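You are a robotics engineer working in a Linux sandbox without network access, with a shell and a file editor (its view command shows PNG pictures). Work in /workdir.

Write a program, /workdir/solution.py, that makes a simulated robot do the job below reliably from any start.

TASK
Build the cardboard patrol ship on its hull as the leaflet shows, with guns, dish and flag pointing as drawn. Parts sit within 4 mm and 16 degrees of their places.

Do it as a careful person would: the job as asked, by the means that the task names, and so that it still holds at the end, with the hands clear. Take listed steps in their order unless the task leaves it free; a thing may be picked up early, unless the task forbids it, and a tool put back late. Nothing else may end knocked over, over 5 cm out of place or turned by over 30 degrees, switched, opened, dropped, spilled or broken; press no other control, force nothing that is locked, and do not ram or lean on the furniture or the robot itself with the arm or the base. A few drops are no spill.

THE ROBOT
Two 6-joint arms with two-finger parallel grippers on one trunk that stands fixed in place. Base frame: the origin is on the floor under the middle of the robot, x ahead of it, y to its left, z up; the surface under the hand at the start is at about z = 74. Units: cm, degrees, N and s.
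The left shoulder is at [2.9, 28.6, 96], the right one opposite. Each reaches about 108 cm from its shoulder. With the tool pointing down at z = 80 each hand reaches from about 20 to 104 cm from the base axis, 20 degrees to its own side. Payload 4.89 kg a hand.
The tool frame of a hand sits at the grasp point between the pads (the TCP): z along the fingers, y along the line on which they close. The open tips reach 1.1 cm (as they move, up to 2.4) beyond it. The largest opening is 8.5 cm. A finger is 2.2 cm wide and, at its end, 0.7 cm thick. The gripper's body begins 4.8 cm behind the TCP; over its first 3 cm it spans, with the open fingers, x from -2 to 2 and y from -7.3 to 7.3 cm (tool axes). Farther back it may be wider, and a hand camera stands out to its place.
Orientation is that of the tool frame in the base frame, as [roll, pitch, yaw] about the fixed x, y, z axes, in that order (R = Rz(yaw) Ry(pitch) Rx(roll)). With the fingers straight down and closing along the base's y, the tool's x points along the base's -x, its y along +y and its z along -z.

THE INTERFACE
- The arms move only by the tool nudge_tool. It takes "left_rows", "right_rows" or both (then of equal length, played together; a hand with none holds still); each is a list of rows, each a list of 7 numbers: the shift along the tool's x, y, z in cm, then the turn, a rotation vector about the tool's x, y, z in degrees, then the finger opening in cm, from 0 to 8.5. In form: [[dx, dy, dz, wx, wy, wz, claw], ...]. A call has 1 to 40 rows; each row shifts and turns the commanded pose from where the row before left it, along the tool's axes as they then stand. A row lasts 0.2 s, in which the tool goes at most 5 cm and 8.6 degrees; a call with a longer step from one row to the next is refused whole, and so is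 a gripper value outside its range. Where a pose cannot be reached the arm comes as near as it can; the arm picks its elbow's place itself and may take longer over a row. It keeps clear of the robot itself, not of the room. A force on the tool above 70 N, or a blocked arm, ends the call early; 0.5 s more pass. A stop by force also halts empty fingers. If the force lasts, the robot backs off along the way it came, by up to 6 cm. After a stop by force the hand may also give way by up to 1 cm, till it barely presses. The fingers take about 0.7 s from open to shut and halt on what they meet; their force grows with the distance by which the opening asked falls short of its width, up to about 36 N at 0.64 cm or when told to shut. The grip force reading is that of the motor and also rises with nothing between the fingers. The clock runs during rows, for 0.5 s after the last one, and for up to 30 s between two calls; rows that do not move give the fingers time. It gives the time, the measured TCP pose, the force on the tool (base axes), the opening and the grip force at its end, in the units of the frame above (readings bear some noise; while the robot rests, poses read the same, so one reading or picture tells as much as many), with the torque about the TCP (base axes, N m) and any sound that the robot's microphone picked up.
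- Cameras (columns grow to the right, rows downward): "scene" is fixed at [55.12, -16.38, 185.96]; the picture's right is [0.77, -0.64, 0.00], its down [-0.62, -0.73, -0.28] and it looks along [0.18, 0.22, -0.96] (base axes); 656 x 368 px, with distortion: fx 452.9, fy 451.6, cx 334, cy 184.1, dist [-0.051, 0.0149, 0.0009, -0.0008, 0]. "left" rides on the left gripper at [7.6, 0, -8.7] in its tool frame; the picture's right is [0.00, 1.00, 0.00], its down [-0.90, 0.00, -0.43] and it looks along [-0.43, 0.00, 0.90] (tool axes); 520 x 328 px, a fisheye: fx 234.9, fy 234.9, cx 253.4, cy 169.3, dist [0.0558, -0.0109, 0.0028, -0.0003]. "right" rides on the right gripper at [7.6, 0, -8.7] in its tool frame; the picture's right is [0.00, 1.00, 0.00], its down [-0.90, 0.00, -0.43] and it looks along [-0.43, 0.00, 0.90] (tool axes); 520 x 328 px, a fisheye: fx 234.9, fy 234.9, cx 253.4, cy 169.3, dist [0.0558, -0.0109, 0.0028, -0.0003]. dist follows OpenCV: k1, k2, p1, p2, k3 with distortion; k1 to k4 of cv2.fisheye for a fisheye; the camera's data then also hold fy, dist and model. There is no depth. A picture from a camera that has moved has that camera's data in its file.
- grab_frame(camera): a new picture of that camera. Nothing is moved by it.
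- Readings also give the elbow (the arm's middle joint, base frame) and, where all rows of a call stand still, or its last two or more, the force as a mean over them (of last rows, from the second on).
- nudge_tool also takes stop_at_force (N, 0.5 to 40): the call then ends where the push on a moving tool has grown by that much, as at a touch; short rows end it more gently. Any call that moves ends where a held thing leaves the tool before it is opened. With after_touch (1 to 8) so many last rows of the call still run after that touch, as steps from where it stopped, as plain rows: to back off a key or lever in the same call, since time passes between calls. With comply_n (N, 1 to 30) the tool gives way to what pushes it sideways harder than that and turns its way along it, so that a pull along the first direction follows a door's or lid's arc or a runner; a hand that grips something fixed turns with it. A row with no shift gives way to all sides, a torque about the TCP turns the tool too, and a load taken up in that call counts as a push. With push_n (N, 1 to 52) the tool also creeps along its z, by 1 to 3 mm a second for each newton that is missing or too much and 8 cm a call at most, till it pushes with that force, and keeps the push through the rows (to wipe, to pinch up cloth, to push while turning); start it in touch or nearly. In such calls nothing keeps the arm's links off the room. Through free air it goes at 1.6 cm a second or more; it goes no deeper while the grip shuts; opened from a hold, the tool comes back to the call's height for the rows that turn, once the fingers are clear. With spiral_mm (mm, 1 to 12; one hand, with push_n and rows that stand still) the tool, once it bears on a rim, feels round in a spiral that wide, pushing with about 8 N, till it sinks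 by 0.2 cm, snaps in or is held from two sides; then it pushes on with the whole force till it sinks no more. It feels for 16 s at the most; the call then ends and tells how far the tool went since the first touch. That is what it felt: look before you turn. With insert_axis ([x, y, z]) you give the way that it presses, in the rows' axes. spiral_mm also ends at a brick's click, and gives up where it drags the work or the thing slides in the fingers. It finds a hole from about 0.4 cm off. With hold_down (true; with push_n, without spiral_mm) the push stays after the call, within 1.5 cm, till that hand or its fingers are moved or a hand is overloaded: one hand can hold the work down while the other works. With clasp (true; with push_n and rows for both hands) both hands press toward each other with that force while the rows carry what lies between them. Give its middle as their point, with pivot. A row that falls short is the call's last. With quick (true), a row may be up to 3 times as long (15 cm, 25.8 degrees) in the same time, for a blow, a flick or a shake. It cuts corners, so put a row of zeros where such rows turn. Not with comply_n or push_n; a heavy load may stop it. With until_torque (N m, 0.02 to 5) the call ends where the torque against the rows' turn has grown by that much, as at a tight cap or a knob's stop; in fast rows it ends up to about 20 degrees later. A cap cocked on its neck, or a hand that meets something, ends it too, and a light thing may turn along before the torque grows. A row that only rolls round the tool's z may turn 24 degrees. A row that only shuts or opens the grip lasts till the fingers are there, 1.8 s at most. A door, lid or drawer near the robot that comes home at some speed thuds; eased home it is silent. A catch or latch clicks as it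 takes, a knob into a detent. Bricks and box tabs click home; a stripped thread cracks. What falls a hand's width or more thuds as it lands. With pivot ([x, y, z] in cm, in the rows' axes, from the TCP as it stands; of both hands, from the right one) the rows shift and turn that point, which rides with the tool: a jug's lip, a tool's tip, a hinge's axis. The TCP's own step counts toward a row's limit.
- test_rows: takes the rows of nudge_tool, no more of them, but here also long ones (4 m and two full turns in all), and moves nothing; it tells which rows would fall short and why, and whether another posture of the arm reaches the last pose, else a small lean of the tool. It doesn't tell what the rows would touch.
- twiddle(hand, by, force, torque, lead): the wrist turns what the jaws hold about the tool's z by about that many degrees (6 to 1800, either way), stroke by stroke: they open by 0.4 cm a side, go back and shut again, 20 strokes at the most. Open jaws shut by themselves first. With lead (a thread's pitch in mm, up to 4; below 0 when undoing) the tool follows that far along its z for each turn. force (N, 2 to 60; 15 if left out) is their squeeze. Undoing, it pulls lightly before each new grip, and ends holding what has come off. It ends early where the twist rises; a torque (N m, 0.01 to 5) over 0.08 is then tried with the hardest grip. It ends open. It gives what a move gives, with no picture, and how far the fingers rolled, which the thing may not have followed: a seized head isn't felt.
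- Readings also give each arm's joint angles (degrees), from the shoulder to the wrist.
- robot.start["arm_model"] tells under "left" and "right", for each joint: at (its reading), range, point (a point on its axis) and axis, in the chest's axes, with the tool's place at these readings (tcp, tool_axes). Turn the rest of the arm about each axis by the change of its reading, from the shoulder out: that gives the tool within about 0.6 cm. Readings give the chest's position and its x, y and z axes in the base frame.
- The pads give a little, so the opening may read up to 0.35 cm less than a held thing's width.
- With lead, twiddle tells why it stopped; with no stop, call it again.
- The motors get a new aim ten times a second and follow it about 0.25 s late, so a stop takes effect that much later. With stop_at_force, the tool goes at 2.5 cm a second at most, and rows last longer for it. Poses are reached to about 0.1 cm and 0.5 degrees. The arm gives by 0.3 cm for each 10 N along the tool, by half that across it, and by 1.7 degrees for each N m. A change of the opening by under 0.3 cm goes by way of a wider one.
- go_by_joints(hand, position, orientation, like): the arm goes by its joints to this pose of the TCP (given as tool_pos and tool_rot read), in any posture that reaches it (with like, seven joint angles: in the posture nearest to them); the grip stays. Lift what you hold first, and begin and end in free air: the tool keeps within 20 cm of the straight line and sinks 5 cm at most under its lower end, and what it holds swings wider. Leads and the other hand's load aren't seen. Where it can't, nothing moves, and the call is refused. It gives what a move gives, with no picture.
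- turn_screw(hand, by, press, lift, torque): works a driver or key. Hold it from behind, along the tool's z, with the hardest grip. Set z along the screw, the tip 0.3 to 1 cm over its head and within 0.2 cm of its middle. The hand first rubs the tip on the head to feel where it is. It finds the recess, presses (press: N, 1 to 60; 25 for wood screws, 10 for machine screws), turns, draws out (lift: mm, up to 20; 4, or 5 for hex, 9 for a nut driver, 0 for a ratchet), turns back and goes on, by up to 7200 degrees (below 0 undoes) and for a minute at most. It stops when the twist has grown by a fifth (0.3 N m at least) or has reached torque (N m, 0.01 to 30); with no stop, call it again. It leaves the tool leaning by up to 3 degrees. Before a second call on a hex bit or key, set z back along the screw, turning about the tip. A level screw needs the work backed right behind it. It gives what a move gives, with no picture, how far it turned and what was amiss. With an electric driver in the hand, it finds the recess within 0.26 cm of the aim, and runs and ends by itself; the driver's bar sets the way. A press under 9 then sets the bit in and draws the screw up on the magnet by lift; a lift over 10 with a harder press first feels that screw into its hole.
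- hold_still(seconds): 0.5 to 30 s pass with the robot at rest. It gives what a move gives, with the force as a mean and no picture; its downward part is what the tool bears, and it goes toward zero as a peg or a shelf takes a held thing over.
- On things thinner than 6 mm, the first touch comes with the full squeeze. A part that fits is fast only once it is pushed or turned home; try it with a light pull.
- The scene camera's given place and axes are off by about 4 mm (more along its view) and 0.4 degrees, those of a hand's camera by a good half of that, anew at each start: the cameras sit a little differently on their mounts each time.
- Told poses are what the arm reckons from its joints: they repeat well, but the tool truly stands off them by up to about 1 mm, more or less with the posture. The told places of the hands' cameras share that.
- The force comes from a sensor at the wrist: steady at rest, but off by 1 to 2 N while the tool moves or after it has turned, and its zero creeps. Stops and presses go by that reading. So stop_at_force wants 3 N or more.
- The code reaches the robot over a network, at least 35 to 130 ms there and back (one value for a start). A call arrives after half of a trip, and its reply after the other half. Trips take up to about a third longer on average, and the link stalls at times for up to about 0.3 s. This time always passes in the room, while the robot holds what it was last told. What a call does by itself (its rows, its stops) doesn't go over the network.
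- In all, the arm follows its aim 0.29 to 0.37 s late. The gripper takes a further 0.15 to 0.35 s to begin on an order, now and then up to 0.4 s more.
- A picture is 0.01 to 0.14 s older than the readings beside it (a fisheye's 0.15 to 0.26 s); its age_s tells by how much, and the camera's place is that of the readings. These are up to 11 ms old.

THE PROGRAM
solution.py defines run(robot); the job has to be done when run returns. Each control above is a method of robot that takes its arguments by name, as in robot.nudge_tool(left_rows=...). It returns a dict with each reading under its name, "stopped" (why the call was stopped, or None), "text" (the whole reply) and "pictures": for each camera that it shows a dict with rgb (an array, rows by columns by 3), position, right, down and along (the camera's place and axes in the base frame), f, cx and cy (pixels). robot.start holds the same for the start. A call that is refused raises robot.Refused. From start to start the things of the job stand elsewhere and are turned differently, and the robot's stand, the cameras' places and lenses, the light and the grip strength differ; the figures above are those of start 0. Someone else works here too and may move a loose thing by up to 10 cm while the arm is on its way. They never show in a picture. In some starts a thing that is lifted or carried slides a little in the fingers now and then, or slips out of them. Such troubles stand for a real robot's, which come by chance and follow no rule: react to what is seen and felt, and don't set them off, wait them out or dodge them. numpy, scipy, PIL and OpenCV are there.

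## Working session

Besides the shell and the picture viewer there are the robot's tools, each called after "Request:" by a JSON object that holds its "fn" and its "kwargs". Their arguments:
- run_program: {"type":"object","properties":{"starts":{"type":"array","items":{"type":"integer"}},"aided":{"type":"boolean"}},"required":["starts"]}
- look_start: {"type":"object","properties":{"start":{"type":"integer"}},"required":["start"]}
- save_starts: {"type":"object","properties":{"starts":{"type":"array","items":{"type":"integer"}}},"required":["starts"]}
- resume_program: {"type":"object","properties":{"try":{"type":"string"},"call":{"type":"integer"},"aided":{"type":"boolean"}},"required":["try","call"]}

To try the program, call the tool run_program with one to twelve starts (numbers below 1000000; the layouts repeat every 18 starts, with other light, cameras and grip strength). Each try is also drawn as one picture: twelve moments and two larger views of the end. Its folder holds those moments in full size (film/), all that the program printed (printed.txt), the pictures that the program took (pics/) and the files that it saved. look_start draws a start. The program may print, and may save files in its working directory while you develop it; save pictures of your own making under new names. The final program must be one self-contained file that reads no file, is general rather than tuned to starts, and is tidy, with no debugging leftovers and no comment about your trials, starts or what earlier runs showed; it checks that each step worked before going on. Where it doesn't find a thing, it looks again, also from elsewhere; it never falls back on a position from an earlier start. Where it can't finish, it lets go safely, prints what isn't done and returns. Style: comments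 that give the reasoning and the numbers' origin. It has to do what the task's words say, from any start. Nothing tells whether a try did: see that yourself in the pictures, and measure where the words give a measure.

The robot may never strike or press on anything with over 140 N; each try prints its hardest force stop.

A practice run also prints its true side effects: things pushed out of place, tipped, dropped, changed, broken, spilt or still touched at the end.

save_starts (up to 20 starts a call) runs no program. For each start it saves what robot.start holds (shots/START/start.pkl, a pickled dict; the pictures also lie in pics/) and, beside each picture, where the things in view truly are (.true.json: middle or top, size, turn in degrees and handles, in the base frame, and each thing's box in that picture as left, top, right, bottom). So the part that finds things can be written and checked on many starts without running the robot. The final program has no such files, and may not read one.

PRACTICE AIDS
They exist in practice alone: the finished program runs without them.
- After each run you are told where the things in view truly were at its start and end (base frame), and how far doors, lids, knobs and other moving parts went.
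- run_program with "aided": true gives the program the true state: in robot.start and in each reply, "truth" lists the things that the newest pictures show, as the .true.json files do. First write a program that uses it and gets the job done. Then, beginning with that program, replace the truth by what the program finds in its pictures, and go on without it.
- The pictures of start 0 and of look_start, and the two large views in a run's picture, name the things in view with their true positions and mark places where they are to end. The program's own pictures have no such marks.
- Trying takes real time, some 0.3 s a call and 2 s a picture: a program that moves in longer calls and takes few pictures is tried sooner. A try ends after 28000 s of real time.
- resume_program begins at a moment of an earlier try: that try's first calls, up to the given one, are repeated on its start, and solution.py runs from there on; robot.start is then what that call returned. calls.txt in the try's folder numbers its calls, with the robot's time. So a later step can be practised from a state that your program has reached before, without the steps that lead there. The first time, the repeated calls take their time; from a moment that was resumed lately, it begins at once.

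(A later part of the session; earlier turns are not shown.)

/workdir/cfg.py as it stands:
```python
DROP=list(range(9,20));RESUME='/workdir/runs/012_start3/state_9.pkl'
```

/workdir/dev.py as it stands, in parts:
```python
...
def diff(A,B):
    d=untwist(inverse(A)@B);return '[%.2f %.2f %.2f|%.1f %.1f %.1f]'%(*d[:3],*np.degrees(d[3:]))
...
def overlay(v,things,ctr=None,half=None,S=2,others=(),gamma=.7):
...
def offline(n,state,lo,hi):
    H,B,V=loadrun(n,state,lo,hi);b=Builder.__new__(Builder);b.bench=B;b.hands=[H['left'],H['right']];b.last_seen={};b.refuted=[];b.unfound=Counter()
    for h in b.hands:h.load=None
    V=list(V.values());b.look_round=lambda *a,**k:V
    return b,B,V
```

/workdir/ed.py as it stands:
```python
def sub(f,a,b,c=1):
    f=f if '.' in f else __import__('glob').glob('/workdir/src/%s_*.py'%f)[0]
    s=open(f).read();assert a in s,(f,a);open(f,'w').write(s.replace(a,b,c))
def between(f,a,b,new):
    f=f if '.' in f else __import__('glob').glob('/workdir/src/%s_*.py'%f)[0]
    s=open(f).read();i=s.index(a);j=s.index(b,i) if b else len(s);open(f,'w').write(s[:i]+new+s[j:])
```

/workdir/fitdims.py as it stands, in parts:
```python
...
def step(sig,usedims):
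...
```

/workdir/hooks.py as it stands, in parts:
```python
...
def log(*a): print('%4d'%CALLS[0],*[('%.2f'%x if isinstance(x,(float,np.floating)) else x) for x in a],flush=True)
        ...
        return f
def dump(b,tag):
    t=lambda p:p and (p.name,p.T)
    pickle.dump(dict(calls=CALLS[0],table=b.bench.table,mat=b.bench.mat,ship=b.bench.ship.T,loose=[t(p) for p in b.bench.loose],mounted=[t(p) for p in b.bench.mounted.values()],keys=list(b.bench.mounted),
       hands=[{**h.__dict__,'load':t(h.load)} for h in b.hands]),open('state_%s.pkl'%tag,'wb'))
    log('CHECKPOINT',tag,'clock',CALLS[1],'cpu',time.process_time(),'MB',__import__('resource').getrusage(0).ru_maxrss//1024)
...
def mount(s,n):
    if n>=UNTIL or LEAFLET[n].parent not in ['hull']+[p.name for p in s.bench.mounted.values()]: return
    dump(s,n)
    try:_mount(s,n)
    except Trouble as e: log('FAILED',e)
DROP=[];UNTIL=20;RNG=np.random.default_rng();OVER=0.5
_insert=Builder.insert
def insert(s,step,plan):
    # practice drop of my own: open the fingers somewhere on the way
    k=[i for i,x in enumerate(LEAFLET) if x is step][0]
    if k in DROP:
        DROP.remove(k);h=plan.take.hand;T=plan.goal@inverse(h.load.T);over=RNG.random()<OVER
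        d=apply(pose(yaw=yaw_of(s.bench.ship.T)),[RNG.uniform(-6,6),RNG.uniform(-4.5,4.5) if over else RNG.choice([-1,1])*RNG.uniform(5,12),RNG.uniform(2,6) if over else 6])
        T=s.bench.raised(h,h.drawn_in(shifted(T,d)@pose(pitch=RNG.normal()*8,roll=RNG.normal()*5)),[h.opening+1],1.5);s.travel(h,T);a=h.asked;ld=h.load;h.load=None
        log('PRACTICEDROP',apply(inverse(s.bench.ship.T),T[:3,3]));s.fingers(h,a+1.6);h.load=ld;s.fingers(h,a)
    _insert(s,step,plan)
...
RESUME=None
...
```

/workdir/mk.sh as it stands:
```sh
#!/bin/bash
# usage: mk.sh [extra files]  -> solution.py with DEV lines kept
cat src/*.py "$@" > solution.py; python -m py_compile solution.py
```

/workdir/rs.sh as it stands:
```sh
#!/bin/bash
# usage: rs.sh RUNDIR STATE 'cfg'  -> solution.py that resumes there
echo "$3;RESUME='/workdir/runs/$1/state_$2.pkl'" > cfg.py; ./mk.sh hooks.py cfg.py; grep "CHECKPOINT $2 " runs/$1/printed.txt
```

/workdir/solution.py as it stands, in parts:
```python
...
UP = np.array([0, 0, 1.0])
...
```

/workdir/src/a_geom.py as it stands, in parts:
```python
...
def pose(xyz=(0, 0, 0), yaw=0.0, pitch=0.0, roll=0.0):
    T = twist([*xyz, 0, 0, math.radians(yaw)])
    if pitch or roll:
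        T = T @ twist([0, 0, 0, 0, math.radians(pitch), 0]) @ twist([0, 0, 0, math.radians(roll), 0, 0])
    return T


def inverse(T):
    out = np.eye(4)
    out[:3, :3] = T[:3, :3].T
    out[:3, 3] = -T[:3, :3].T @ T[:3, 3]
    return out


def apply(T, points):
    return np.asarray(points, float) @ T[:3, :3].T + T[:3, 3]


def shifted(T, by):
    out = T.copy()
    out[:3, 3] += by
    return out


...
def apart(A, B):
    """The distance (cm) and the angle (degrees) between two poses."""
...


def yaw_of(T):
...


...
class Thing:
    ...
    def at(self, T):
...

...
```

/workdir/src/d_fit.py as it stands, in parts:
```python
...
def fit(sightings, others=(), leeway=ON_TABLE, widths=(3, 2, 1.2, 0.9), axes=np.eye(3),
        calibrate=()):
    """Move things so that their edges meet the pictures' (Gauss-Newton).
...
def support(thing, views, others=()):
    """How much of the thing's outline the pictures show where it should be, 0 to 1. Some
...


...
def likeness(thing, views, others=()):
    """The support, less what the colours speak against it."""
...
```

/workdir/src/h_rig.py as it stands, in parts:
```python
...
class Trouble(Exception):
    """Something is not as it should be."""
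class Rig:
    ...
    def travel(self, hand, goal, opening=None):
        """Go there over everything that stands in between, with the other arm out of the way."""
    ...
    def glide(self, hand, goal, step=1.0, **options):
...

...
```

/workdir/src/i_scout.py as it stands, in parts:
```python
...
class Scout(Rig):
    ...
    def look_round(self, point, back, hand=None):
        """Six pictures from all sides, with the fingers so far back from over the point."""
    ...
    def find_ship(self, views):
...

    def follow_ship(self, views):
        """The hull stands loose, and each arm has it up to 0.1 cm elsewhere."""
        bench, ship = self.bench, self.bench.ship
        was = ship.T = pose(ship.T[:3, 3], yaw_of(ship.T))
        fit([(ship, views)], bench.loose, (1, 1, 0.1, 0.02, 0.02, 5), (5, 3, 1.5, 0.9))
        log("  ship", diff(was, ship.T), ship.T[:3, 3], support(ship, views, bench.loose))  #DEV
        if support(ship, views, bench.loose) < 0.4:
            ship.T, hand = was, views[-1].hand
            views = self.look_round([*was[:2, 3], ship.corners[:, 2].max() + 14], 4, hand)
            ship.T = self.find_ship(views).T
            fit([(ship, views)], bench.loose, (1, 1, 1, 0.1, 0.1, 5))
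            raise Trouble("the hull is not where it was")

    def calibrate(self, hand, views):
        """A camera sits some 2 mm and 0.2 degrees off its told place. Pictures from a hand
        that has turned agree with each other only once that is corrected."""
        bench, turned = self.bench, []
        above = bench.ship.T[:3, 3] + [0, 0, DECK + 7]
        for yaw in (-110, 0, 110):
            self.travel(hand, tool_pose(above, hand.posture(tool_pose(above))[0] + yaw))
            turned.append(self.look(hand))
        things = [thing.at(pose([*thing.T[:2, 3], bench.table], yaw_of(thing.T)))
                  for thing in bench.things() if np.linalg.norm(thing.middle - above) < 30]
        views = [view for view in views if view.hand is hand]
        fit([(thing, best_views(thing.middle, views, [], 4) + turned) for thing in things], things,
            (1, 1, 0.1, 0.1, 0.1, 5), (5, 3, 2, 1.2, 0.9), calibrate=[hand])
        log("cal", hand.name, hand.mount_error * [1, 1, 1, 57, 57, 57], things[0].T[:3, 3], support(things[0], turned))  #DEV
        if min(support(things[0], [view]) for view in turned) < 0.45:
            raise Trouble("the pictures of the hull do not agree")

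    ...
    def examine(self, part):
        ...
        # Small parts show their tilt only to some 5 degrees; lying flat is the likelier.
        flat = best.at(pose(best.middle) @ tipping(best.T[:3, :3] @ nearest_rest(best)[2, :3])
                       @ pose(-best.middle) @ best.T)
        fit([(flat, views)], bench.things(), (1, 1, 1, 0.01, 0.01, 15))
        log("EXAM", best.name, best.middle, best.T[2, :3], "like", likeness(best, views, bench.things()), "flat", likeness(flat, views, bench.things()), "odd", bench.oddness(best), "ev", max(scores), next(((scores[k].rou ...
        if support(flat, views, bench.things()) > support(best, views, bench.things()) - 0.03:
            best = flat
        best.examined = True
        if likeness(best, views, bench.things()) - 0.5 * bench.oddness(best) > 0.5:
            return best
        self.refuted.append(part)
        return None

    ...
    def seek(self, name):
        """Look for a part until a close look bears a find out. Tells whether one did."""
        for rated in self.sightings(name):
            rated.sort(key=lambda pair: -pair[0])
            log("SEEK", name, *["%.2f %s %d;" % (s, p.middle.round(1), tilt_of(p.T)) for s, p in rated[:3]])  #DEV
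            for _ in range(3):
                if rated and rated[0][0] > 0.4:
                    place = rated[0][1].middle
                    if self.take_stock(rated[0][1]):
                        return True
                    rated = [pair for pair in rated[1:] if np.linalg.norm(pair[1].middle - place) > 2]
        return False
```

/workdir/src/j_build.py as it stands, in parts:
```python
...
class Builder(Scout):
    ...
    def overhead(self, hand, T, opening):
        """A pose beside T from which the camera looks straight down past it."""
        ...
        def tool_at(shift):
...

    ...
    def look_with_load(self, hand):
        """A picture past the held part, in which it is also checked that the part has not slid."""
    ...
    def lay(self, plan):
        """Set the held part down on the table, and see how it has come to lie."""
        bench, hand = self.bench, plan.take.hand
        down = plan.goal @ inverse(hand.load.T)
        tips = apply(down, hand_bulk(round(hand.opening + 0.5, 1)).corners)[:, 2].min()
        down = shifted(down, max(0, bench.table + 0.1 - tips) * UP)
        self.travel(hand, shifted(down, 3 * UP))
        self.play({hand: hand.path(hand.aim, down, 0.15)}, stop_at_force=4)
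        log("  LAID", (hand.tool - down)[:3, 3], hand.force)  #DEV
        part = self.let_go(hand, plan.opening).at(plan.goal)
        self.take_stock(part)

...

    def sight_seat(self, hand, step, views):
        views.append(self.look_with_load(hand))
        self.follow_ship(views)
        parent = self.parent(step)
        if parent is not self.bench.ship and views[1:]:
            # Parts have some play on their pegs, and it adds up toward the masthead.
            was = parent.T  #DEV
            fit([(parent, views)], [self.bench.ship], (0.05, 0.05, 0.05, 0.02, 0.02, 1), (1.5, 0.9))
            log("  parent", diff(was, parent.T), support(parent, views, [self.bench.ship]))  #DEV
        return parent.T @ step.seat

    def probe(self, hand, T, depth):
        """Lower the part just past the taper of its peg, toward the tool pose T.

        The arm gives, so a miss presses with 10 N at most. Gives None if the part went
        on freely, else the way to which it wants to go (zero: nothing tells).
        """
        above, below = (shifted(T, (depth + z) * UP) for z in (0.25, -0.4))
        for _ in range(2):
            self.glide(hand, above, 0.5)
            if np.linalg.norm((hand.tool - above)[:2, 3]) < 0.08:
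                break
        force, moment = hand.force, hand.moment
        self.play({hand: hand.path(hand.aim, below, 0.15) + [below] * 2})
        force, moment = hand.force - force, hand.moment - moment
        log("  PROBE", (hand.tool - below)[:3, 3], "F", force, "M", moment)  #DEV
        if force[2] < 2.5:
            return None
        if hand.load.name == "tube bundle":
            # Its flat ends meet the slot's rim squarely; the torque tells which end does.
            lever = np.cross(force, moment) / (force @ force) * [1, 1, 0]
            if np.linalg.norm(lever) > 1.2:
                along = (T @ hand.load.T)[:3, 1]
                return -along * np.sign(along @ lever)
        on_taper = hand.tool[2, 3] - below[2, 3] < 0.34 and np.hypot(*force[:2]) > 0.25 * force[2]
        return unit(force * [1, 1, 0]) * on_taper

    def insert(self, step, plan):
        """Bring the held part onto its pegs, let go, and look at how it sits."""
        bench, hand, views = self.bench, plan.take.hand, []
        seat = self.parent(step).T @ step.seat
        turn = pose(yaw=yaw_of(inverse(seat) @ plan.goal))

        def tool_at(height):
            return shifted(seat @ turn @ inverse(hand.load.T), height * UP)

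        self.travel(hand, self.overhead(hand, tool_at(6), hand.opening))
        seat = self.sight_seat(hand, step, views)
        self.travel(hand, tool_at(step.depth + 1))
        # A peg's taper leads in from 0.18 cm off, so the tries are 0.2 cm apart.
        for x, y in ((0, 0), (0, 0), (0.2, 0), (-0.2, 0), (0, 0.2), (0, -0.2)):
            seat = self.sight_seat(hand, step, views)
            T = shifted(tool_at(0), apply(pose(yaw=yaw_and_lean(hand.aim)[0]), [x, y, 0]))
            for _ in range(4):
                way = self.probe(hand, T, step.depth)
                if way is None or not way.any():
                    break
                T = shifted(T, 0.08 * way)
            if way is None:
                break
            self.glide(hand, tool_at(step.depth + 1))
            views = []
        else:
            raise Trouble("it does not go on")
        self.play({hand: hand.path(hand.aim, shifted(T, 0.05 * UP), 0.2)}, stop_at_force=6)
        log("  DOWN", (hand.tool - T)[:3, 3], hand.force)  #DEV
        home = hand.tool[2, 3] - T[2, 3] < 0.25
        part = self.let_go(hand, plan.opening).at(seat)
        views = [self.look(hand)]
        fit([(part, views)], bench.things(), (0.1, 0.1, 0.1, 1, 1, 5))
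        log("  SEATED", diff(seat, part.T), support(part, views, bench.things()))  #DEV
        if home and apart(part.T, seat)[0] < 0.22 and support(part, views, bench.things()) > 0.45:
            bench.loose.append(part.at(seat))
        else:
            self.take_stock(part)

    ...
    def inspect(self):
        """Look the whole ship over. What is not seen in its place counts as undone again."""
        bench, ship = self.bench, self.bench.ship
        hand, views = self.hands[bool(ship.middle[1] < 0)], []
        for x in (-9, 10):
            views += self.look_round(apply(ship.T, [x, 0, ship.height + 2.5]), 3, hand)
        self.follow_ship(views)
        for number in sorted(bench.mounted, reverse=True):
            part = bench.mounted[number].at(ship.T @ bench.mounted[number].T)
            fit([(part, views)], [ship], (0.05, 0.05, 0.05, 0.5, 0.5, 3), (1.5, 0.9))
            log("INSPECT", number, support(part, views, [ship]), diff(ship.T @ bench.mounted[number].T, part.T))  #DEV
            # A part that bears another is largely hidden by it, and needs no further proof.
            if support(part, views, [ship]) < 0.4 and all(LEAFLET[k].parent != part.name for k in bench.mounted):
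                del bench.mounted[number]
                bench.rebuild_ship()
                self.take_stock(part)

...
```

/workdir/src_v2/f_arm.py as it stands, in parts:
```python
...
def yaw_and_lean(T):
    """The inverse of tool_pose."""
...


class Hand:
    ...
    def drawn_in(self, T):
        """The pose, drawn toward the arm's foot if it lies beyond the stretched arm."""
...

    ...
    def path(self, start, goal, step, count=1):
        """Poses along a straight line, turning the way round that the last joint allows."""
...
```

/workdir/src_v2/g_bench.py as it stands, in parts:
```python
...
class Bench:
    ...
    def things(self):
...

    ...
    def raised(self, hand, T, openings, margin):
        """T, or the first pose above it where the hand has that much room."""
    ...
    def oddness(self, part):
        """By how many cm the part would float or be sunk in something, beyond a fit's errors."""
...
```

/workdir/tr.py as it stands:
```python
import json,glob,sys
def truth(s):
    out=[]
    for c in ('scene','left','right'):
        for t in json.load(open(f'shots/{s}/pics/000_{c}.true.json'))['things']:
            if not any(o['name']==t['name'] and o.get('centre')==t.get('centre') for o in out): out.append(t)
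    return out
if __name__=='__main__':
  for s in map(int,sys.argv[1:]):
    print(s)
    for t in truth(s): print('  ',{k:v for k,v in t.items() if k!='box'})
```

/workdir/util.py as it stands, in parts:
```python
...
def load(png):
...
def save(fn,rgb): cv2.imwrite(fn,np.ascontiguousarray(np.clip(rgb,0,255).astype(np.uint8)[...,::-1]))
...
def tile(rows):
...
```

View /workdir/tmp/a.png

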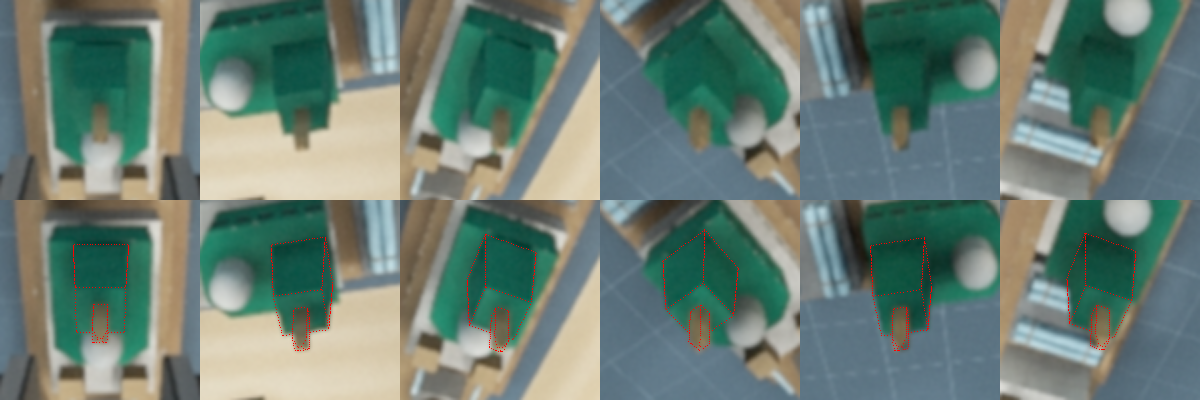

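```bash
cd /workdir && python - <<'EOF'
import sys;sys.path.insert(0,'/workdir')
from ed import *
sub('i','''        if likeness(best, views, bench.things()) - 0.5 * bench.oddness(best) > 0.5:
''','''        # Laid on some other part, a shape gets a likeness under 0.45 and an evidence under 50.
        if likeness(best, views, bench.things()) - 0.5 * bench.oddness(best) > 0.5 or max(scores) > 110:
''')
sub('i',"if rated and rated[0][0] > 0.4:","if rated and rated[0][0] > least:")
sub('i',"            for _ in range(3):\n                if rated","            for least in (0.32, 0.4, 0.4):\n                if rated")
sub('j',"support(part, views, bench.things()) > 0.45:","support(part, views, bench.things()) > 0.38:")
sub('j',"if support(part, views, [ship]) < 0.4 and","if support(part, views, [ship]) < 0.35 and")
EOF
for s in 18 19 26; do grep -A26 "STEP deckhouse" runs/016_start$s/printed.txt | grep -E "shut|load|ship|PROBE" | cut -c 1-75; done
```

```text
 137   shut [0.00 -0.01 -0.00|0.1 0.0 0.0] dw -0.01
 139   load 0 0.76 [-0.01  0.01 -0.  ] 0.14 0.77 [-0.01  0.01 -0.02] 0.11 0
 139   ship [0.46 0.01 -0.03|0.0 -0.0 0.0] [73.69 -0.65 74.12] 0.77
 141   load 0 0.78 [-0. -0. -0.] 0.10 0.78 [-0.   -0.   -0.01] 0.08 0.79 [-
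 141   ship [-0.12 0.01 0.05|0.0 0.0 0.2] [73.7  -0.53 74.17] 0.66
 143   PROBE [ 0.03 -0.01  0.35] F [-0.91 -0.43  6.31] M [ 9. 11.  0.]
 145   load 0 0.79 [-0. -0. -0.] 0.07 0.79 [-0. -0. -0.] 0.07 0.79 [-0.   -
 145   ship [-0.31 0.00 -0.01|0.0 0.0 -0.1] [73.7  -0.21 74.16] 0.73
 147   PROBE [ 0.01 -0.03 -0.01] F [ 0.18 -0.28  0.17] M [ 5.  9. -1.]
 136   shut [0.00 0.01 -0.00|-0.2 -0.0 -0.2] dw 0.00
 138   load 0 0.80 [0.   0.02 0.  ] 0.06 0.80 [0.   0.02 0.  ] 0.05 0.80 [-
 138   ship [-0.44 -0.01 -0.02|-0.0 -0.0 0.0] [58.49  8.48 74.04] 0.79
 140   load 0 0.81 [-0. -0. -0.] 0.04 0.81 [ 0. -0. -0.] 0.04 0.81 [ 0. -0.
 140   ship [0.19 -0.01 -0.02|-0.0 -0.0 -0.2] [58.48  8.3  74.02] 0.67
 142   PROBE [-0.02 -0.04  0.41] F [-2.16  0.81  9.8 ] M [ 3. -1. -1.]
 144   load 0 0.79 [-0.  0. -0.] 0.03 0.79 [ 0.  0. -0.] 0.03 0.79 [-0.  0.
 144   ship [0.29 -0.00 0.06|-0.0 0.0 0.0] [58.48  8.01 74.07] 0.78
 146   PROBE [ 0.01  0.04 -0.02] F [ 0.75 -0.17  0.41] M [ 1. 13.  0.]
 107   shut [-0.00 0.01 -0.00|-0.0 0.0 0.2] dw 0.00
 109   load 1 0.29 [0.   0.02 0.  ] 0.04 0.68 [0.   0.01 0.56] 0.34 0.72 [0
 109   ship [0.35 0.04 -0.00|-0.0 0.0 -0.0] [73.41 10.62 74.14] 0.73
 111   load 0 0.74 [ 0.  0. -0.] 0.24 0.74 [ 0.  0. -0.] 0.23 0.77 [0. 0. 0
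 111   ship [-0.07 0.00 0.03|-0.0 0.0 0.1] [73.41 10.69 74.18] 0.66
 113   PROBE [ 0.01 -0.04  0.33] F [-1.35  0.12  6.52] M [21.  2.  5.]
 115   load 0 0.76 [ 0.  0. -0.] 0.13 0.76 [ 0.  0. -0.] 0.13 0.77 [0. 0. 0
 115   ship [-0.11 -0.05 0.01|-0.0 0.0 -0.2] [73.36 10.8  74.19] 0.61
 117   PROBE [0.02 0.08 0.08] F [-0.74  3.07  2.48] M [1. 1. 1.]
```

```bash
cd /workdir && cat > t3.py <<'EOF'
from dev import *
np.set_printoptions(precision=3,suppress=True,linewidth=200)
ims=[]
for n,c in(('16_18',139),('16_19',138),('16_26',109)):
    b,B,V=offline(n,2,c,c+2);B.loose=[p for p in B.loose if p.name!='deckhouse']
    for v in V:v.covers.append(v.load.at(v.tool@v.load.T))
    for W in(V[:1],V):
      for w in((5,3,1.5,.9),(2,1.2,.9)):
        s=B.ship.at(B.ship.T);fit([(s,W)],B.loose,(1,1,.1,.02,.02,5),w);print(n,len(W),w,diff(B.ship.T,s.T),round(support(s,W,B.loose),3))
    ims.append(overlay(V[0],[B.ship],S=1.3,others=B.loose))
save('tmp/a.png',tile([ims[:2]]))
EOF
python t3.py
```

```text
16_18 1 (5, 3, 1.5, 0.9) [0.45 0.01 -0.03|0.0 -0.0 0.0] 0.774
16_18 1 (2, 1.2, 0.9) [0.03 0.02 -0.03|0.0 -0.0 0.0] 0.77
16_18 2 (5, 3, 1.5, 0.9) [0.02 0.03 -0.01|0.0 0.0 0.2] 0.742
16_18 2 (2, 1.2, 0.9) [0.02 0.03 -0.01|0.0 0.0 0.2] 0.74
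16_19 1 (5, 3, 1.5, 0.9) [-0.44 -0.01 -0.02|-0.0 -0.0 0.0] 0.788
16_19 1 (2, 1.2, 0.9) [-0.23 -0.01 -0.01|-0.0 -0.0 0.1] 0.762
16_19 2 (5, 3, 1.5, 0.9) [0.02 -0.02 -0.01|-0.0 0.0 -0.1] 0.783
16_19 2 (2, 1.2, 0.9) [0.02 -0.02 -0.01|-0.0 0.0 -0.1] 0.783
16_26 1 (5, 3, 1.5, 0.9) [0.35 0.03 -0.00|-0.0 -0.0 -0.1] 0.746
16_26 1 (2, 1.2, 0.9) [0.02 0.04 -0.01|-0.0 -0.0 -0.0] 0.738
16_26 2 (5, 3, 1.5, 0.9) [0.01 0.04 -0.00|-0.0 0.0 0.1] 0.769
16_26 2 (2, 1.2, 0.9) [0.01 0.04 -0.00|-0.0 0.0 0.1] 0.77
```

View /workdir/tmp/a.png

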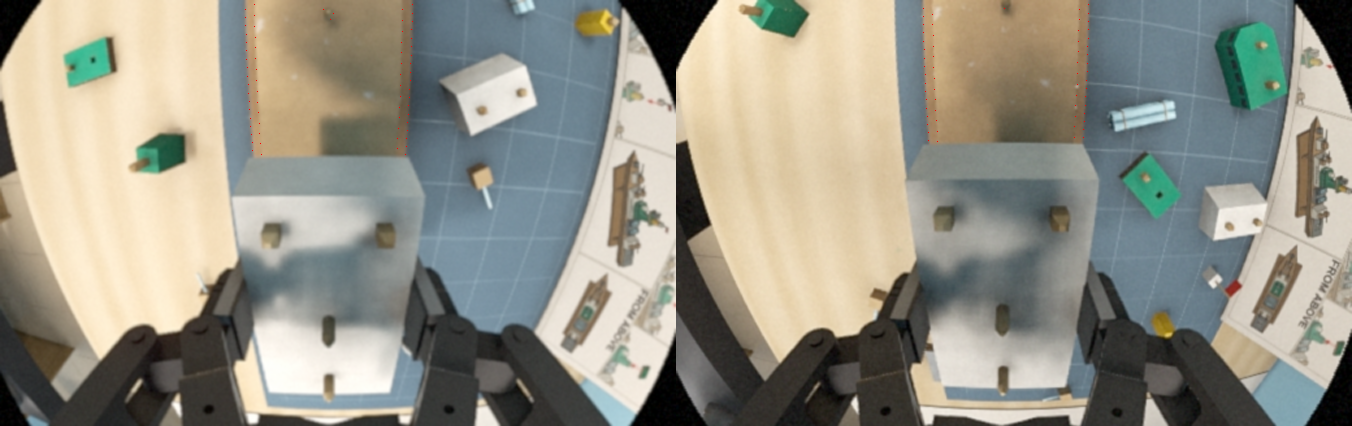

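```bash
cd /workdir && python - <<'EOF'
import sys;sys.path.insert(0,'/workdir')
from ed import *
between('i',"    def follow_ship(self, views):","    def calibrate(",'''    def follow_ship(self, views):
        """The hull stands loose, and each arm has it up to 0.1 cm elsewhere."""
        bench, ship = self.bench, self.bench.ship
        near, far = (ship.at(pose(ship.T[:3, 3], yaw_of(ship.T))) for _ in range(2))
        for attempt, widths in ((near, (2, 1.2, 0.9)), (far, (5, 3, 1.5, 0.9))):
            fit([(attempt, views)], bench.loose, (1, 1, 0.1, 0.02, 0.02, 5), widths)
        scores = [support(near, views, bench.loose), support(far, views, bench.loose) - 0.02]
        log("  ship", diff(ship.T, near.T), diff(ship.T, far.T), near.T[:3, 3], *scores[::-1])  #DEV
        if max(scores) < 0.4:
            views = self.look_round(ship.T[:3, 3] + (ship.height + 14) * UP, 4, views[-1].hand)
            found = self.find_ship(views)
            fit([(found, views)], bench.loose, (1, 1, 1, 0.1, 0.1, 5))
            ship.T = max(found, ship, key=lambda hull: support(hull, views, bench.loose)).T
            raise Trouble("the hull is not where it was")
        # A single picture may show only the long sides, which leave the place along them open.
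        if len(views) > 1:
            ship.T = (near, far)[np.argmax(scores)].T

''')
between('j',"    def sight_seat(","    def probe(",'''    def sight_seat(self, hand, step, turn):
        """Bring the held part over its seat, looking twice on the way. Gives the seat's pose."""
        views = []
        for height in (6, step.depth + 1):
            T = shifted(self.parent(step).T @ step.seat @ turn @ inverse(hand.load.T), height * UP)
            self.travel(hand, T if views else self.overhead(hand, T, hand.opening))
            views.append(self.look_with_load(hand))
            self.follow_ship(views)
        parent = self.parent(step)
        if parent is not self.bench.ship:
            # Parts have some play on their pegs, and it adds up toward the masthead.
            was = parent.T  #DEV
            fit([(parent, views)], [self.bench.ship], (0.05, 0.05, 0.05, 0.02, 0.02, 1), (1.5, 0.9))
            log("  parent", diff(was, parent.T), support(parent, views, [self.bench.ship]))  #DEV
        return parent.T @ step.seat

''')
between('j',"        bench, hand, views = self.bench, plan.take.hand, []\n        seat = self.parent","            for _ in range(4):\n                way",'''        bench, hand = self.bench, plan.take.hand
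        turn = pose(yaw=yaw_of(inverse(self.parent(step).T @ step.seat) @ plan.goal))
        # A peg's taper leads in from 0.18 cm off, so the tries are 0.2 cm apart.
        for x, y in ((0, 0), (0, 0), (0.2, 0), (-0.2, 0), (0, 0.2), (0, -0.2)):
            seat = self.sight_seat(hand, step, turn)
            T = shifted(seat @ turn @ inverse(hand.load.T), apply(pose(yaw=yaw_and_lean(hand.aim)[0]), [x, y, 0]))
''')
sub('j','''            self.glide(hand, tool_at(step.depth + 1))
            views = []
''','''            self.glide(hand, shifted(T, (step.depth + 1) * UP))
''')
EOF
./rs.sh 016_start26 8 'DROP=[]'
```

```text
 220 CHECKPOINT 8 clock 406.60 cpu 62.62 MB 238
 830 CHECKPOINT 8 clock 2207.10 cpu 1625.22 MB 389
 854 CHECKPOINT 8 clock 2250.00 cpu 1630.22 MB 389
 878 CHECKPOINT 8 clock 2291.70 cpu 1635.17 MB 389
```

```bash
cd /workdir && python - <<'EOF'
import sys;sys.path.insert(0,'/workdir')
from ed import *
sub('hooks.py',"    except Trouble as e: log('FAILED',e)\n","    except Trouble as e:\n        log('FAILED',e)\n        if not RESUME: raise\n        SKIP.append(n)\nSKIP=[];DUMPED=[]\n")
sub('hooks.py',"if n>=UNTIL or","if n>=UNTIL or n in SKIP or")
sub('hooks.py',"def dump(b,tag):\n","def dump(b,tag):\n    if tag in DUMPED: return\n    DUMPED.append(tag)\n")
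EOF
cat > l.sh <<'EOF'
#!/bin/bash
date; python lg.py "$@" | sed -E 's/; -?0\.[0-9]+ \[[^]]*\] [0-9]+; -?0\.[0-9]+ \[[^]]*\] [0-9]+;//g; s/ flat [0-9.]+ odd 0.00//g; s/ lean 0\.[0-9]+//; s/ (ev [0-9]+)\.[0-9]+ (-?[0-9]+)\.0 \[[^]]*\]/ \1\/\2/g; s/it has slipped out of the fingers/SLIP/g; s/it is not where it was/MOVED/g; s/(SEEK|EXAM) [a-z ]+/\1 /g; s/\[-?0\.0?[0-9]? +-?0\.0?[0-9]? +1\. *\]/up/g; s/^insp( [4-9][0-9]){20} . parts are mounted./insp ok/'
EOF
chmod +x l.sh; ./rs.sh 016_start26 7 'DROP=[]'
```

```text
 203 CHECKPOINT 7 clock 372.90 cpu 59.50 MB 238
```

Request:
{"fn": "resume_program", "kwargs": {"try": "016_start26", "call": 203}}

```text
start 26: the program ran to its end; ended at 1247 s after 356 calls; force stops 0; side effects: none; picture: runs/017_start26/film.png
truly, at the start (base frame, cm): model hull middle [73.4, 11.0, 77.6], turned -90.0 degrees; deckhouse middle [89.1, 43.4, 75.8], turned 58.0 degrees; bridge middle [88.7, 19.2, 75.9], turned -76.0 degrees; mast tower middle [93.7, 8.9, 77.1], turned 131.0 degrees; mast platform middle [87.8, 8.4, 75.0], turned 103.0 degrees; mast middle [96.1, -0.4, 76.1], turned -152.0 degrees; radar dish middle [82.3, -7.9, 75.6], turned 24.0 degrees; red flag middle [59.1, 18.6, 76.2], turned 33.0 degrees; radome middle [62.4, -8.3, 75.1], turned 154.0 degrees; gun platform middle [61.5, 31.9, 75.6], turned 150.0 degrees; main gun middle [72.5, 48.2, 74.9], turned -29.0 degrees; anchor locker middle [56.9, -10.2, 74.7], turned -27.0 degrees; tube cradle middle [84.3, 30.0, 74.7], turned 179.0 degrees; tube bundle middle [95.6, 18.6, 74.7], turned 26.0 degrees; tube bundle middle [77.7, 38.6, 74.7], turned -17.0 degrees; hangar middle [73.4, -15.6, 75.8], turned 24.0 degrees
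truly, at the end (base frame, cm): model hull middle [73.4, 10.9, 77.6], turned -90.0 degrees; deckhouse middle [73.4, 14.0, 81.8], turned -90.0 degrees; bridge middle [73.3, 12.0, 84.3], turned -91.0 degrees; mast tower middle [73.3, 10.3, 88.1], turned 88.0 degrees; mast platform middle [73.3, 11.2, 90.0], turned -91.0 degrees; mast middle [73.3, 10.4, 92.1], turned -92.0 degrees; radar dish middle [73.4, 12.9, 91.5], turned -92.0 degrees; red flag middle [73.3, 10.0, 95.5], turned -89.0 degrees; radome middle [73.3, 13.5, 86.1], turned 149.0 degrees; gun platform middle [73.3, 22.9, 81.6], turned 90.0 degrees; main gun middle [73.3, 25.1, 83.1], turned -90.0 degrees; anchor locker middle [73.3, 27.5, 80.7], turned 0.0 degrees; tube cradle middle [73.4, 4.9, 80.7], turned 90.0 degrees; tube bundle middle [73.4, 6.3, 81.7], turned 91.0 degrees; tube bundle middle [73.4, 3.4, 81.7], turned -90.0 degrees; hangar middle [73.5, -1.1, 81.8], turned -90.0 degrees
```

```bash
cd /workdir && ./l.sh 17
```

```text
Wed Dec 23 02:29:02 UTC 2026
== /workdir/runs/017_start26
220 bridge l w 4.60 s.73 s.58 s.54 | a move ended early: stopped in row 14 left hand: the held thing left the tool; the commanded pose is now the measured one | SLIP | GONE mast platform | SEEK 0.63 [87.1 11.8 75.9] 159 | EXAM [87.08 11.83 75.94] [ 0.2 0.28 -0.94] like 0.62 ev 625/387 | SEEK 0.59 [89.4 7.9 75.1] 1 | EXAM [89.33 7.94 75.08] up like 0.64 ev 357/203
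278 bridge RELAY l lean 30.16 w 6.78 159>90 rough s.67 s.66 s.71 laid0.23 | EXAM [61.1 9.76 76.38] [ 0. 1. -0.] like 0.71 ev 1019/561
301 bridge RELAY l lean 40.17 w 6.20 90>0 s.74 s.80 laid0.06 | EXAM [61.06 10.4 76.02] [ 0. -0. 1.] like 0.64 ev 847/210
341 small gun l w 1.40 s.85 s.70 s.59 L.61 L.54 P[0.15 F-1.38,-0.47,3.55] P ok0.06/.69
360 small gun l w 1.40 s.75 s.66 s.72 L.56 L.42 P ok0.05/.71
insp ok
  end 534 CHECKPOINT 20 clock 1191.70 cpu 340.06 MB 373
```

```bash
cd /workdir && python - <<'EOF'
import sys;sys.path.insert(0,'/workdir')
from ed import *
sub('hooks.py',"        T=s.bench.raised(h,h.drawn_in(","""        if not over: P=h.path(h.aim,T,1);T=P[int(len(P)*RNG.random()**1.3)];d=[0,0,max((plan.goal@inverse(h.load.T))[2,3]+6,84.5)-T[2,3]]
        T=s.bench.raised(h,h.drawn_in(""")
sub('hooks.py',"if not RESUME: raise","if not RESUME and not PRACTICE: raise")
sub('hooks.py',"SKIP=[];","SKIP=[];PRACTICE=False;")
EOF
echo "DROP=list(range(20));OVER=0.1;PRACTICE=True" > cfg.py; ./mk.sh hooks.py cfg.py
```

```text
(no output)
```

Request:
{"fn": "run_program", "kwargs": {"starts": [20,28,33]}}

```text
start 20: the program ran to its end; ended at 5847 s after 1987 calls; force stops 0; side effects: none; picture: runs/018_start20/film.png
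truly, at the start (base frame, cm): model hull middle [63.4, 13.6, 77.6], turned -1.0 degrees; deckhouse middle [60.6, 31.7, 75.8], turned 91.0 degrees; bridge middle [59.1, 1.9, 75.9], turned 4.0 degrees; mast tower middle [73.1, -11.7, 77.1], turned 2.0 degrees; mast platform middle [76.1, 1.6, 75.0], turned 70.0 degrees; mast middle [82.1, -23.5, 76.1], turned 129.0 degrees; radar dish middle [67.7, -12.3, 75.6], turned -46.0 degrees; red flag middle [55.1, -22.7, 76.2], turned 101.0 degrees; radome middle [65.7, -31.0, 75.1], turned 97.0 degrees; gun platform middle [74.2, 24.7, 75.6], turned -160.0 degrees; main gun middle [87.0, 25.3, 74.9], turned 54.0 degrees; anchor locker middle [57.4, -34.6, 74.7], turned 122.0 degrees; tube cradle middle [90.3, 14.7, 74.7], turned -72.0 degrees; tube bundle middle [66.8, 0.1, 74.7], turned -89.0 degrees; tube bundle middle [82.1, -12.7, 74.7], turned 24.0 degrees; hangar middle [91.0, 0.6, 75.8], turned -85.0 degrees
truly, at the end (base frame, cm): model hull middle [63.4, 13.6, 77.6], turned -1.0 degrees; deckhouse middle [60.2, 13.7, 81.8], turned -1.0 degrees; bridge middle [62.2, 13.6, 84.3], turned -1.0 degrees; mast tower middle [63.9, 13.6, 88.1], turned 89.0 degrees; mast platform middle [63.0, 13.6, 90.0], turned -1.0 degrees; mast middle [63.9, 13.6, 92.1], turned 179.0 degrees; radar dish middle [61.4, 13.6, 91.6], turned -1.0 degrees; red flag middle [64.2, -22.2, 74.6], turned 60.0 degrees; radome middle [60.7, 13.7, 86.1], turned -79.0 degrees; gun platform middle [51.4, 13.8, 81.6], turned 179.0 degrees; main gun middle [49.2, 13.8, 83.1], turned -1.0 degrees; anchor locker middle [46.8, 13.9, 80.7], turned 179.0 degrees; tube cradle middle [69.4, 13.5, 80.7], turned -1.0 degrees; tube bundle middle [67.9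, 13.5, 81.7], turned -35.0 degrees; tube bundle middle [70.9, 13.5, 81.7], turned -1.0 degrees; hangar middle [75.4, 13.4, 81.8], turned -1.0 degrees

start 28: the program ran to its end; ended at 6051 s after 1943 calls; force stops 0; side effects: none; picture: runs/018_start28/film.png
truly, at the start (base frame, cm): model hull middle [72.6, 4.4, 77.6], turned -89.0 degrees; deckhouse middle [84.1, 33.8, 75.8], turned -80.0 degrees; bridge middle [85.9, 16.8, 75.9], turned -15.0 degrees; mast tower middle [61.3, 7.2, 77.1], turned 171.0 degrees; mast platform middle [84.0, 0.8, 75.0], turned -65.0 degrees; mast middle [61.2, -0.4, 76.1], turned -123.0 degrees; radar dish middle [82.8, -5.5, 75.6], turned 79.0 degrees; red flag middle [92.2, -12.6, 76.2], turned -76.0 degrees; radome middle [60.8, -8.6, 75.1], turned 28.0 degrees; gun platform middle [68.6, 32.9, 75.6], turned -85.0 degrees; main gun middle [52.7, 22.3, 74.9], turned -16.0 degrees; anchor locker middle [52.4, -11.6, 74.7], turned 43.0 degrees; tube cradle middle [94.4, 19.9, 74.7], turned -92.0 degrees; tube bundle middle [95.2, 30.4, 74.7], turned 149.0 degrees; tube bundle middle [92.0, 7.6, 74.7], turned -29.0 degrees; hangar middle [93.3, 0.5, 75.8], turned -66.0 degrees
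truly, at the end (base frame, cm): model hull middle [72.6, 4.4, 77.6], turned -89.0 degrees; deckhouse middle [72.5, 7.5, 81.8], turned -90.0 degrees; bridge middle [72.5, 5.5, 84.3], turned -90.0 degrees; mast tower middle [72.5, 3.8, 88.1], turned -90.0 degrees; mast platform middle [72.5, 4.7, 90.0], turned -89.0 degrees; mast middle [72.5, 3.9, 92.1], turned -179.0 degrees; radar dish middle [72.5, 6.3, 91.5], turned -90.0 degrees; red flag middle [72.5, 3.5, 95.5], turned -90.0 degrees; radome middle [69.8, 9.3, 83.5], turned 22.0 degrees; gun platform middle [72.4, 16.4, 81.6], turned -89.0 degrees; main gun middle [72.4, 18.6, 83.1], turned -89.0 degrees; anchor locker middle [72.3, 21.0, 80.7], turned -179.0 degrees; tube cradle middle [72.7, -1.7, 80.7], turned -89.0 degrees; tube bundle middle [72.8, -3.1, 81.7], turned -89.0 degrees; tube bundle middle [72.7, -0.2, 81.7], turned 91.0 degrees; hangar middle [72.8, -7.7, 81.8], turned -89.0 degrees

start 33: the program ran to its end; ended at 7719 s after 2485 calls; force stops 0; side effects: none; picture: runs/018_start33/film.png
truly, at the start (base frame, cm): model hull middle [64.2, 11.7, 77.6], turned -91.0 degrees; deckhouse middle [77.8, 44.8, 75.8], turned 90.0 degrees; bridge middle [75.7, 26.0, 75.9], turned -90.0 degrees; mast tower middle [53.0, 14.8, 77.1], turned 172.0 degrees; mast platform middle [83.6, 32.9, 75.0], turned -28.0 degrees; mast middle [39.0, -2.2, 76.1], turned 63.0 degrees; radar dish middle [65.3, -13.0, 75.6], turned 116.0 degrees; red flag middle [46.5, -16.6, 76.2], turned -137.0 degrees; radome middle [82.0, -19.1, 75.1], turned -118.0 degrees; gun platform middle [69.3, 36.9, 75.6], turned 18.0 degrees; main gun middle [55.8, 43.1, 74.9], turned 122.0 degrees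; anchor locker middle [68.6, -20.6, 74.7], turned -45.0 degrees; tube cradle middle [84.5, 25.1, 74.7], turned -97.0 degrees; tube bundle middle [84.1, 14.7, 74.7], turned 8.0 degrees; tube bundle middle [75.8, 14.1, 74.7], turned 14.0 degrees; hangar middle [76.4, -2.6, 75.8], turned 165.0 degrees
truly, at the end (base frame, cm): model hull middle [64.3, 11.8, 77.6], turned -91.0 degrees; deckhouse middle [64.4, 15.0, 81.8], turned -91.0 degrees; bridge middle [64.3, 12.9, 84.3], turned -91.0 degrees; mast tower middle [64.3, 11.2, 88.1], turned 179.0 degrees; mast platform middle [64.3, 12.1, 90.0], turned -91.0 degrees; mast middle [64.3, 11.3, 92.1], turned 179.0 degrees; radar dish middle [64.3, 13.7, 91.5], turned -91.0 degrees; red flag middle [45.8, 5.2, 74.6], turned -120.0 degrees; radome middle [64.4, 14.4, 86.1], turned -138.0 degrees; gun platform middle [64.5, 23.8, 81.6], turned 89.0 degrees; main gun middle [64.6, 26.1, 83.1], turned -91.0 degrees; anchor locker middle [64.6, 28.4, 80.7], turned -2.0 degrees; tube cradle middle [64.1, 5.8, 80.7], turned -91.0 degrees; tube bundle middle [64.1, 4.3, 81.7], turned 62.0 degrees; tube bundle middle [64.2, 7.4, 81.7], turned 89.0 degrees; hangar middle [64.1, -0.1, 81.8], turned -91.0 degrees
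```

```bash
cd /workdir && ./l.sh 18 > tmp/o; wc tmp/o; grep -n "FAILED\|Trace\|Error\|end\|==\|insp" tmp/o | cut -c 1-900
```

```text
  163  5624 26664 tmp/o
2:== /workdir/runs/018_start20
57:1866 red flag RELAY r w 1.30 89>89 s.66 s.59 s.63 laid0.12 | EXAM [ 64.25 -22.19 74.7 ] [-0.01 1. 0. ] like 0.61 ev 390/-0 | FAILED the red flag could not be mounted 69 67 67 49 65 75 67 67 69 67 59 72 78 66 63 65 63 61 66 68 67 66 49 65 74 67 66 68 68 58 73 79 65 64 64 64 61 66 70 68 66 48 66 73 67 68 68 67 60 73 79 66 65 64 64 60 65 69 67 66 48 65 74 68 67 68 67 59 74 79 66 64 64 63 60 65
58:  end 1889 CHECKPOINT 20 clock 5629.60 cpu 2081.51 MB 354
59:== /workdir/runs/018_start28
86:1044 mast tower RELAY l w 2.34 0>0 s.74 s.72 s.74 laid0.06 | EXAM [57.02 -8.99 77.11] up like 0.67 ev 517/-0 | no hand can get at it | SEEK 0.61 [69.8 9.3 83.5] 0 | EXAM [69.84 9.32 83.5 ] [ 0. -0.01 1. ] like 0.67 ev 121/32 | no hand can get at it | SEEK 0.62 [69.8 9.3 83.5] 1 | EXAM [69.84 9.32 83.49] up like 0.64 ev 108/30 | no hand can get at it | SEEK 0.59 [69.8 9.3 83.5] 3 | EXAM [69.83 9.33 83.52] up like 0.67 ev 125/40 | no hand can get at it | SEEK 0.61 [69.8 9.3 83.5] 2 | EXAM [69.83 9.33 83.48] up like 0.66 ev 118/34 | no hand can get at it | SEEK 0.64 [69.8 9.3 83.5] 1 | EXAM [69.85 9.32 83.51] [ 0.03 -0.01 1. ] like 0.67 ev 122/34 | no hand can get at it | SEEK 0.63 [69.8 9.3 83.5] 1 | EXAM [69.82 9.32 83.49] up like 0.67 ev 120/43 | no hand can get at it | SEEK 0.61 [69.8 9.3 83.5] 3 | EXAM [69.82 9.32 83.48] up like 0.67 ev 117/37 | no hand can get at it | SEEK 0.58 [69
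101:insp 51 65 64 66 54 64 67 66 62 66 62 73 74 70 64 64 60 58 59
102:insp 52 66 63 66 56 65 67 66 62 67 62 71 74 70 63 64 59 59 58
103:insp 52 66 63 65 55 64 67 65 62 67 61 70 73 70 65 65 59 58 59
104:insp 51 65 63 65 55 64 67 66 61 67 62 70 73 70 64 65 59 58 59
105:  end 1846 CHECKPOINT 20 clock 5848.10 cpu 3122.34 MB 367
106:== /workdir/runs/018_start33
135:987 small gun RAKE [-2.59 -4.27 0. ] 30.00 | EXAM [68.17 -5.85 74.73] up like 0.62 ev 112/80 | no hand can get at it | SEEK 0.64 [68.2 -5.8 74.7] 0 | EXAM [68.18 -5.86 74.74] up like 0.64 ev 113/83 | no hand can get at it | SEEK 0.62 [68.2 -5.9 74.7] 0 | EXAM [68.19 -5.84 74.77] up like 0.64 ev 116/81 | no hand can get at it | SEEK 0.61 [68.2 -5.8 74.7] 1 | EXAM [68.18 -5.85 74.74] [ 0. -0. 1.] like 0.65 ev 116/78 | no hand can get at it | SEEK 0.61 [68.2 -5.8 74.7] 0 | EXAM [68.16 -5.85 74.69] up like 0.65 ev 115/84 | no hand can get at it | SEEK 0.64 [68.2 -5.8 74.7] 1 | EXAM [68.17 -5.83 74.73] up like 0.62 ev 106/77 | no hand can get at it | SEEK 0.63 [68.2 -5.8 74.7] 0 | EXAM [68.17 -5.84 74.71] [ 0.01 -0. 1. ] like 0.64 ev 113/80 | no hand can get at it | SEEK 0.63 [68.2 -5.8 74.7] 1 | EXAM [68.17 -5.85 74.72] up like 0.62 ev 107/79 | no hand can get at it | SEEK 0.62 [68.2 -5.
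162:2365 red flag RELAY l w 1.30 89>89 s.77 s.74 s.71 laid0.03 | EXAM [45.75 5.18 74.65] [-0.02 1. 0.01] like 0.65 ev 442/-0 | FAILED the red flag could not be mounted 59 59 60 42 63 67 65 65 53 68 74 61 60 57 60 55 57 61 61 61 42 64 68 64 66 53 68 76 61 61 58 59 56 55 60 61 62 43 63 67 65 65 52 67 77 60 59 58 59 54 56 60 59 60 43 63 68 64 65 53 67 76 59 61 58 59 54 54
163:  end 2388 CHECKPOINT 20 clock 7495.10 cpu 4215.96 MB 377
```

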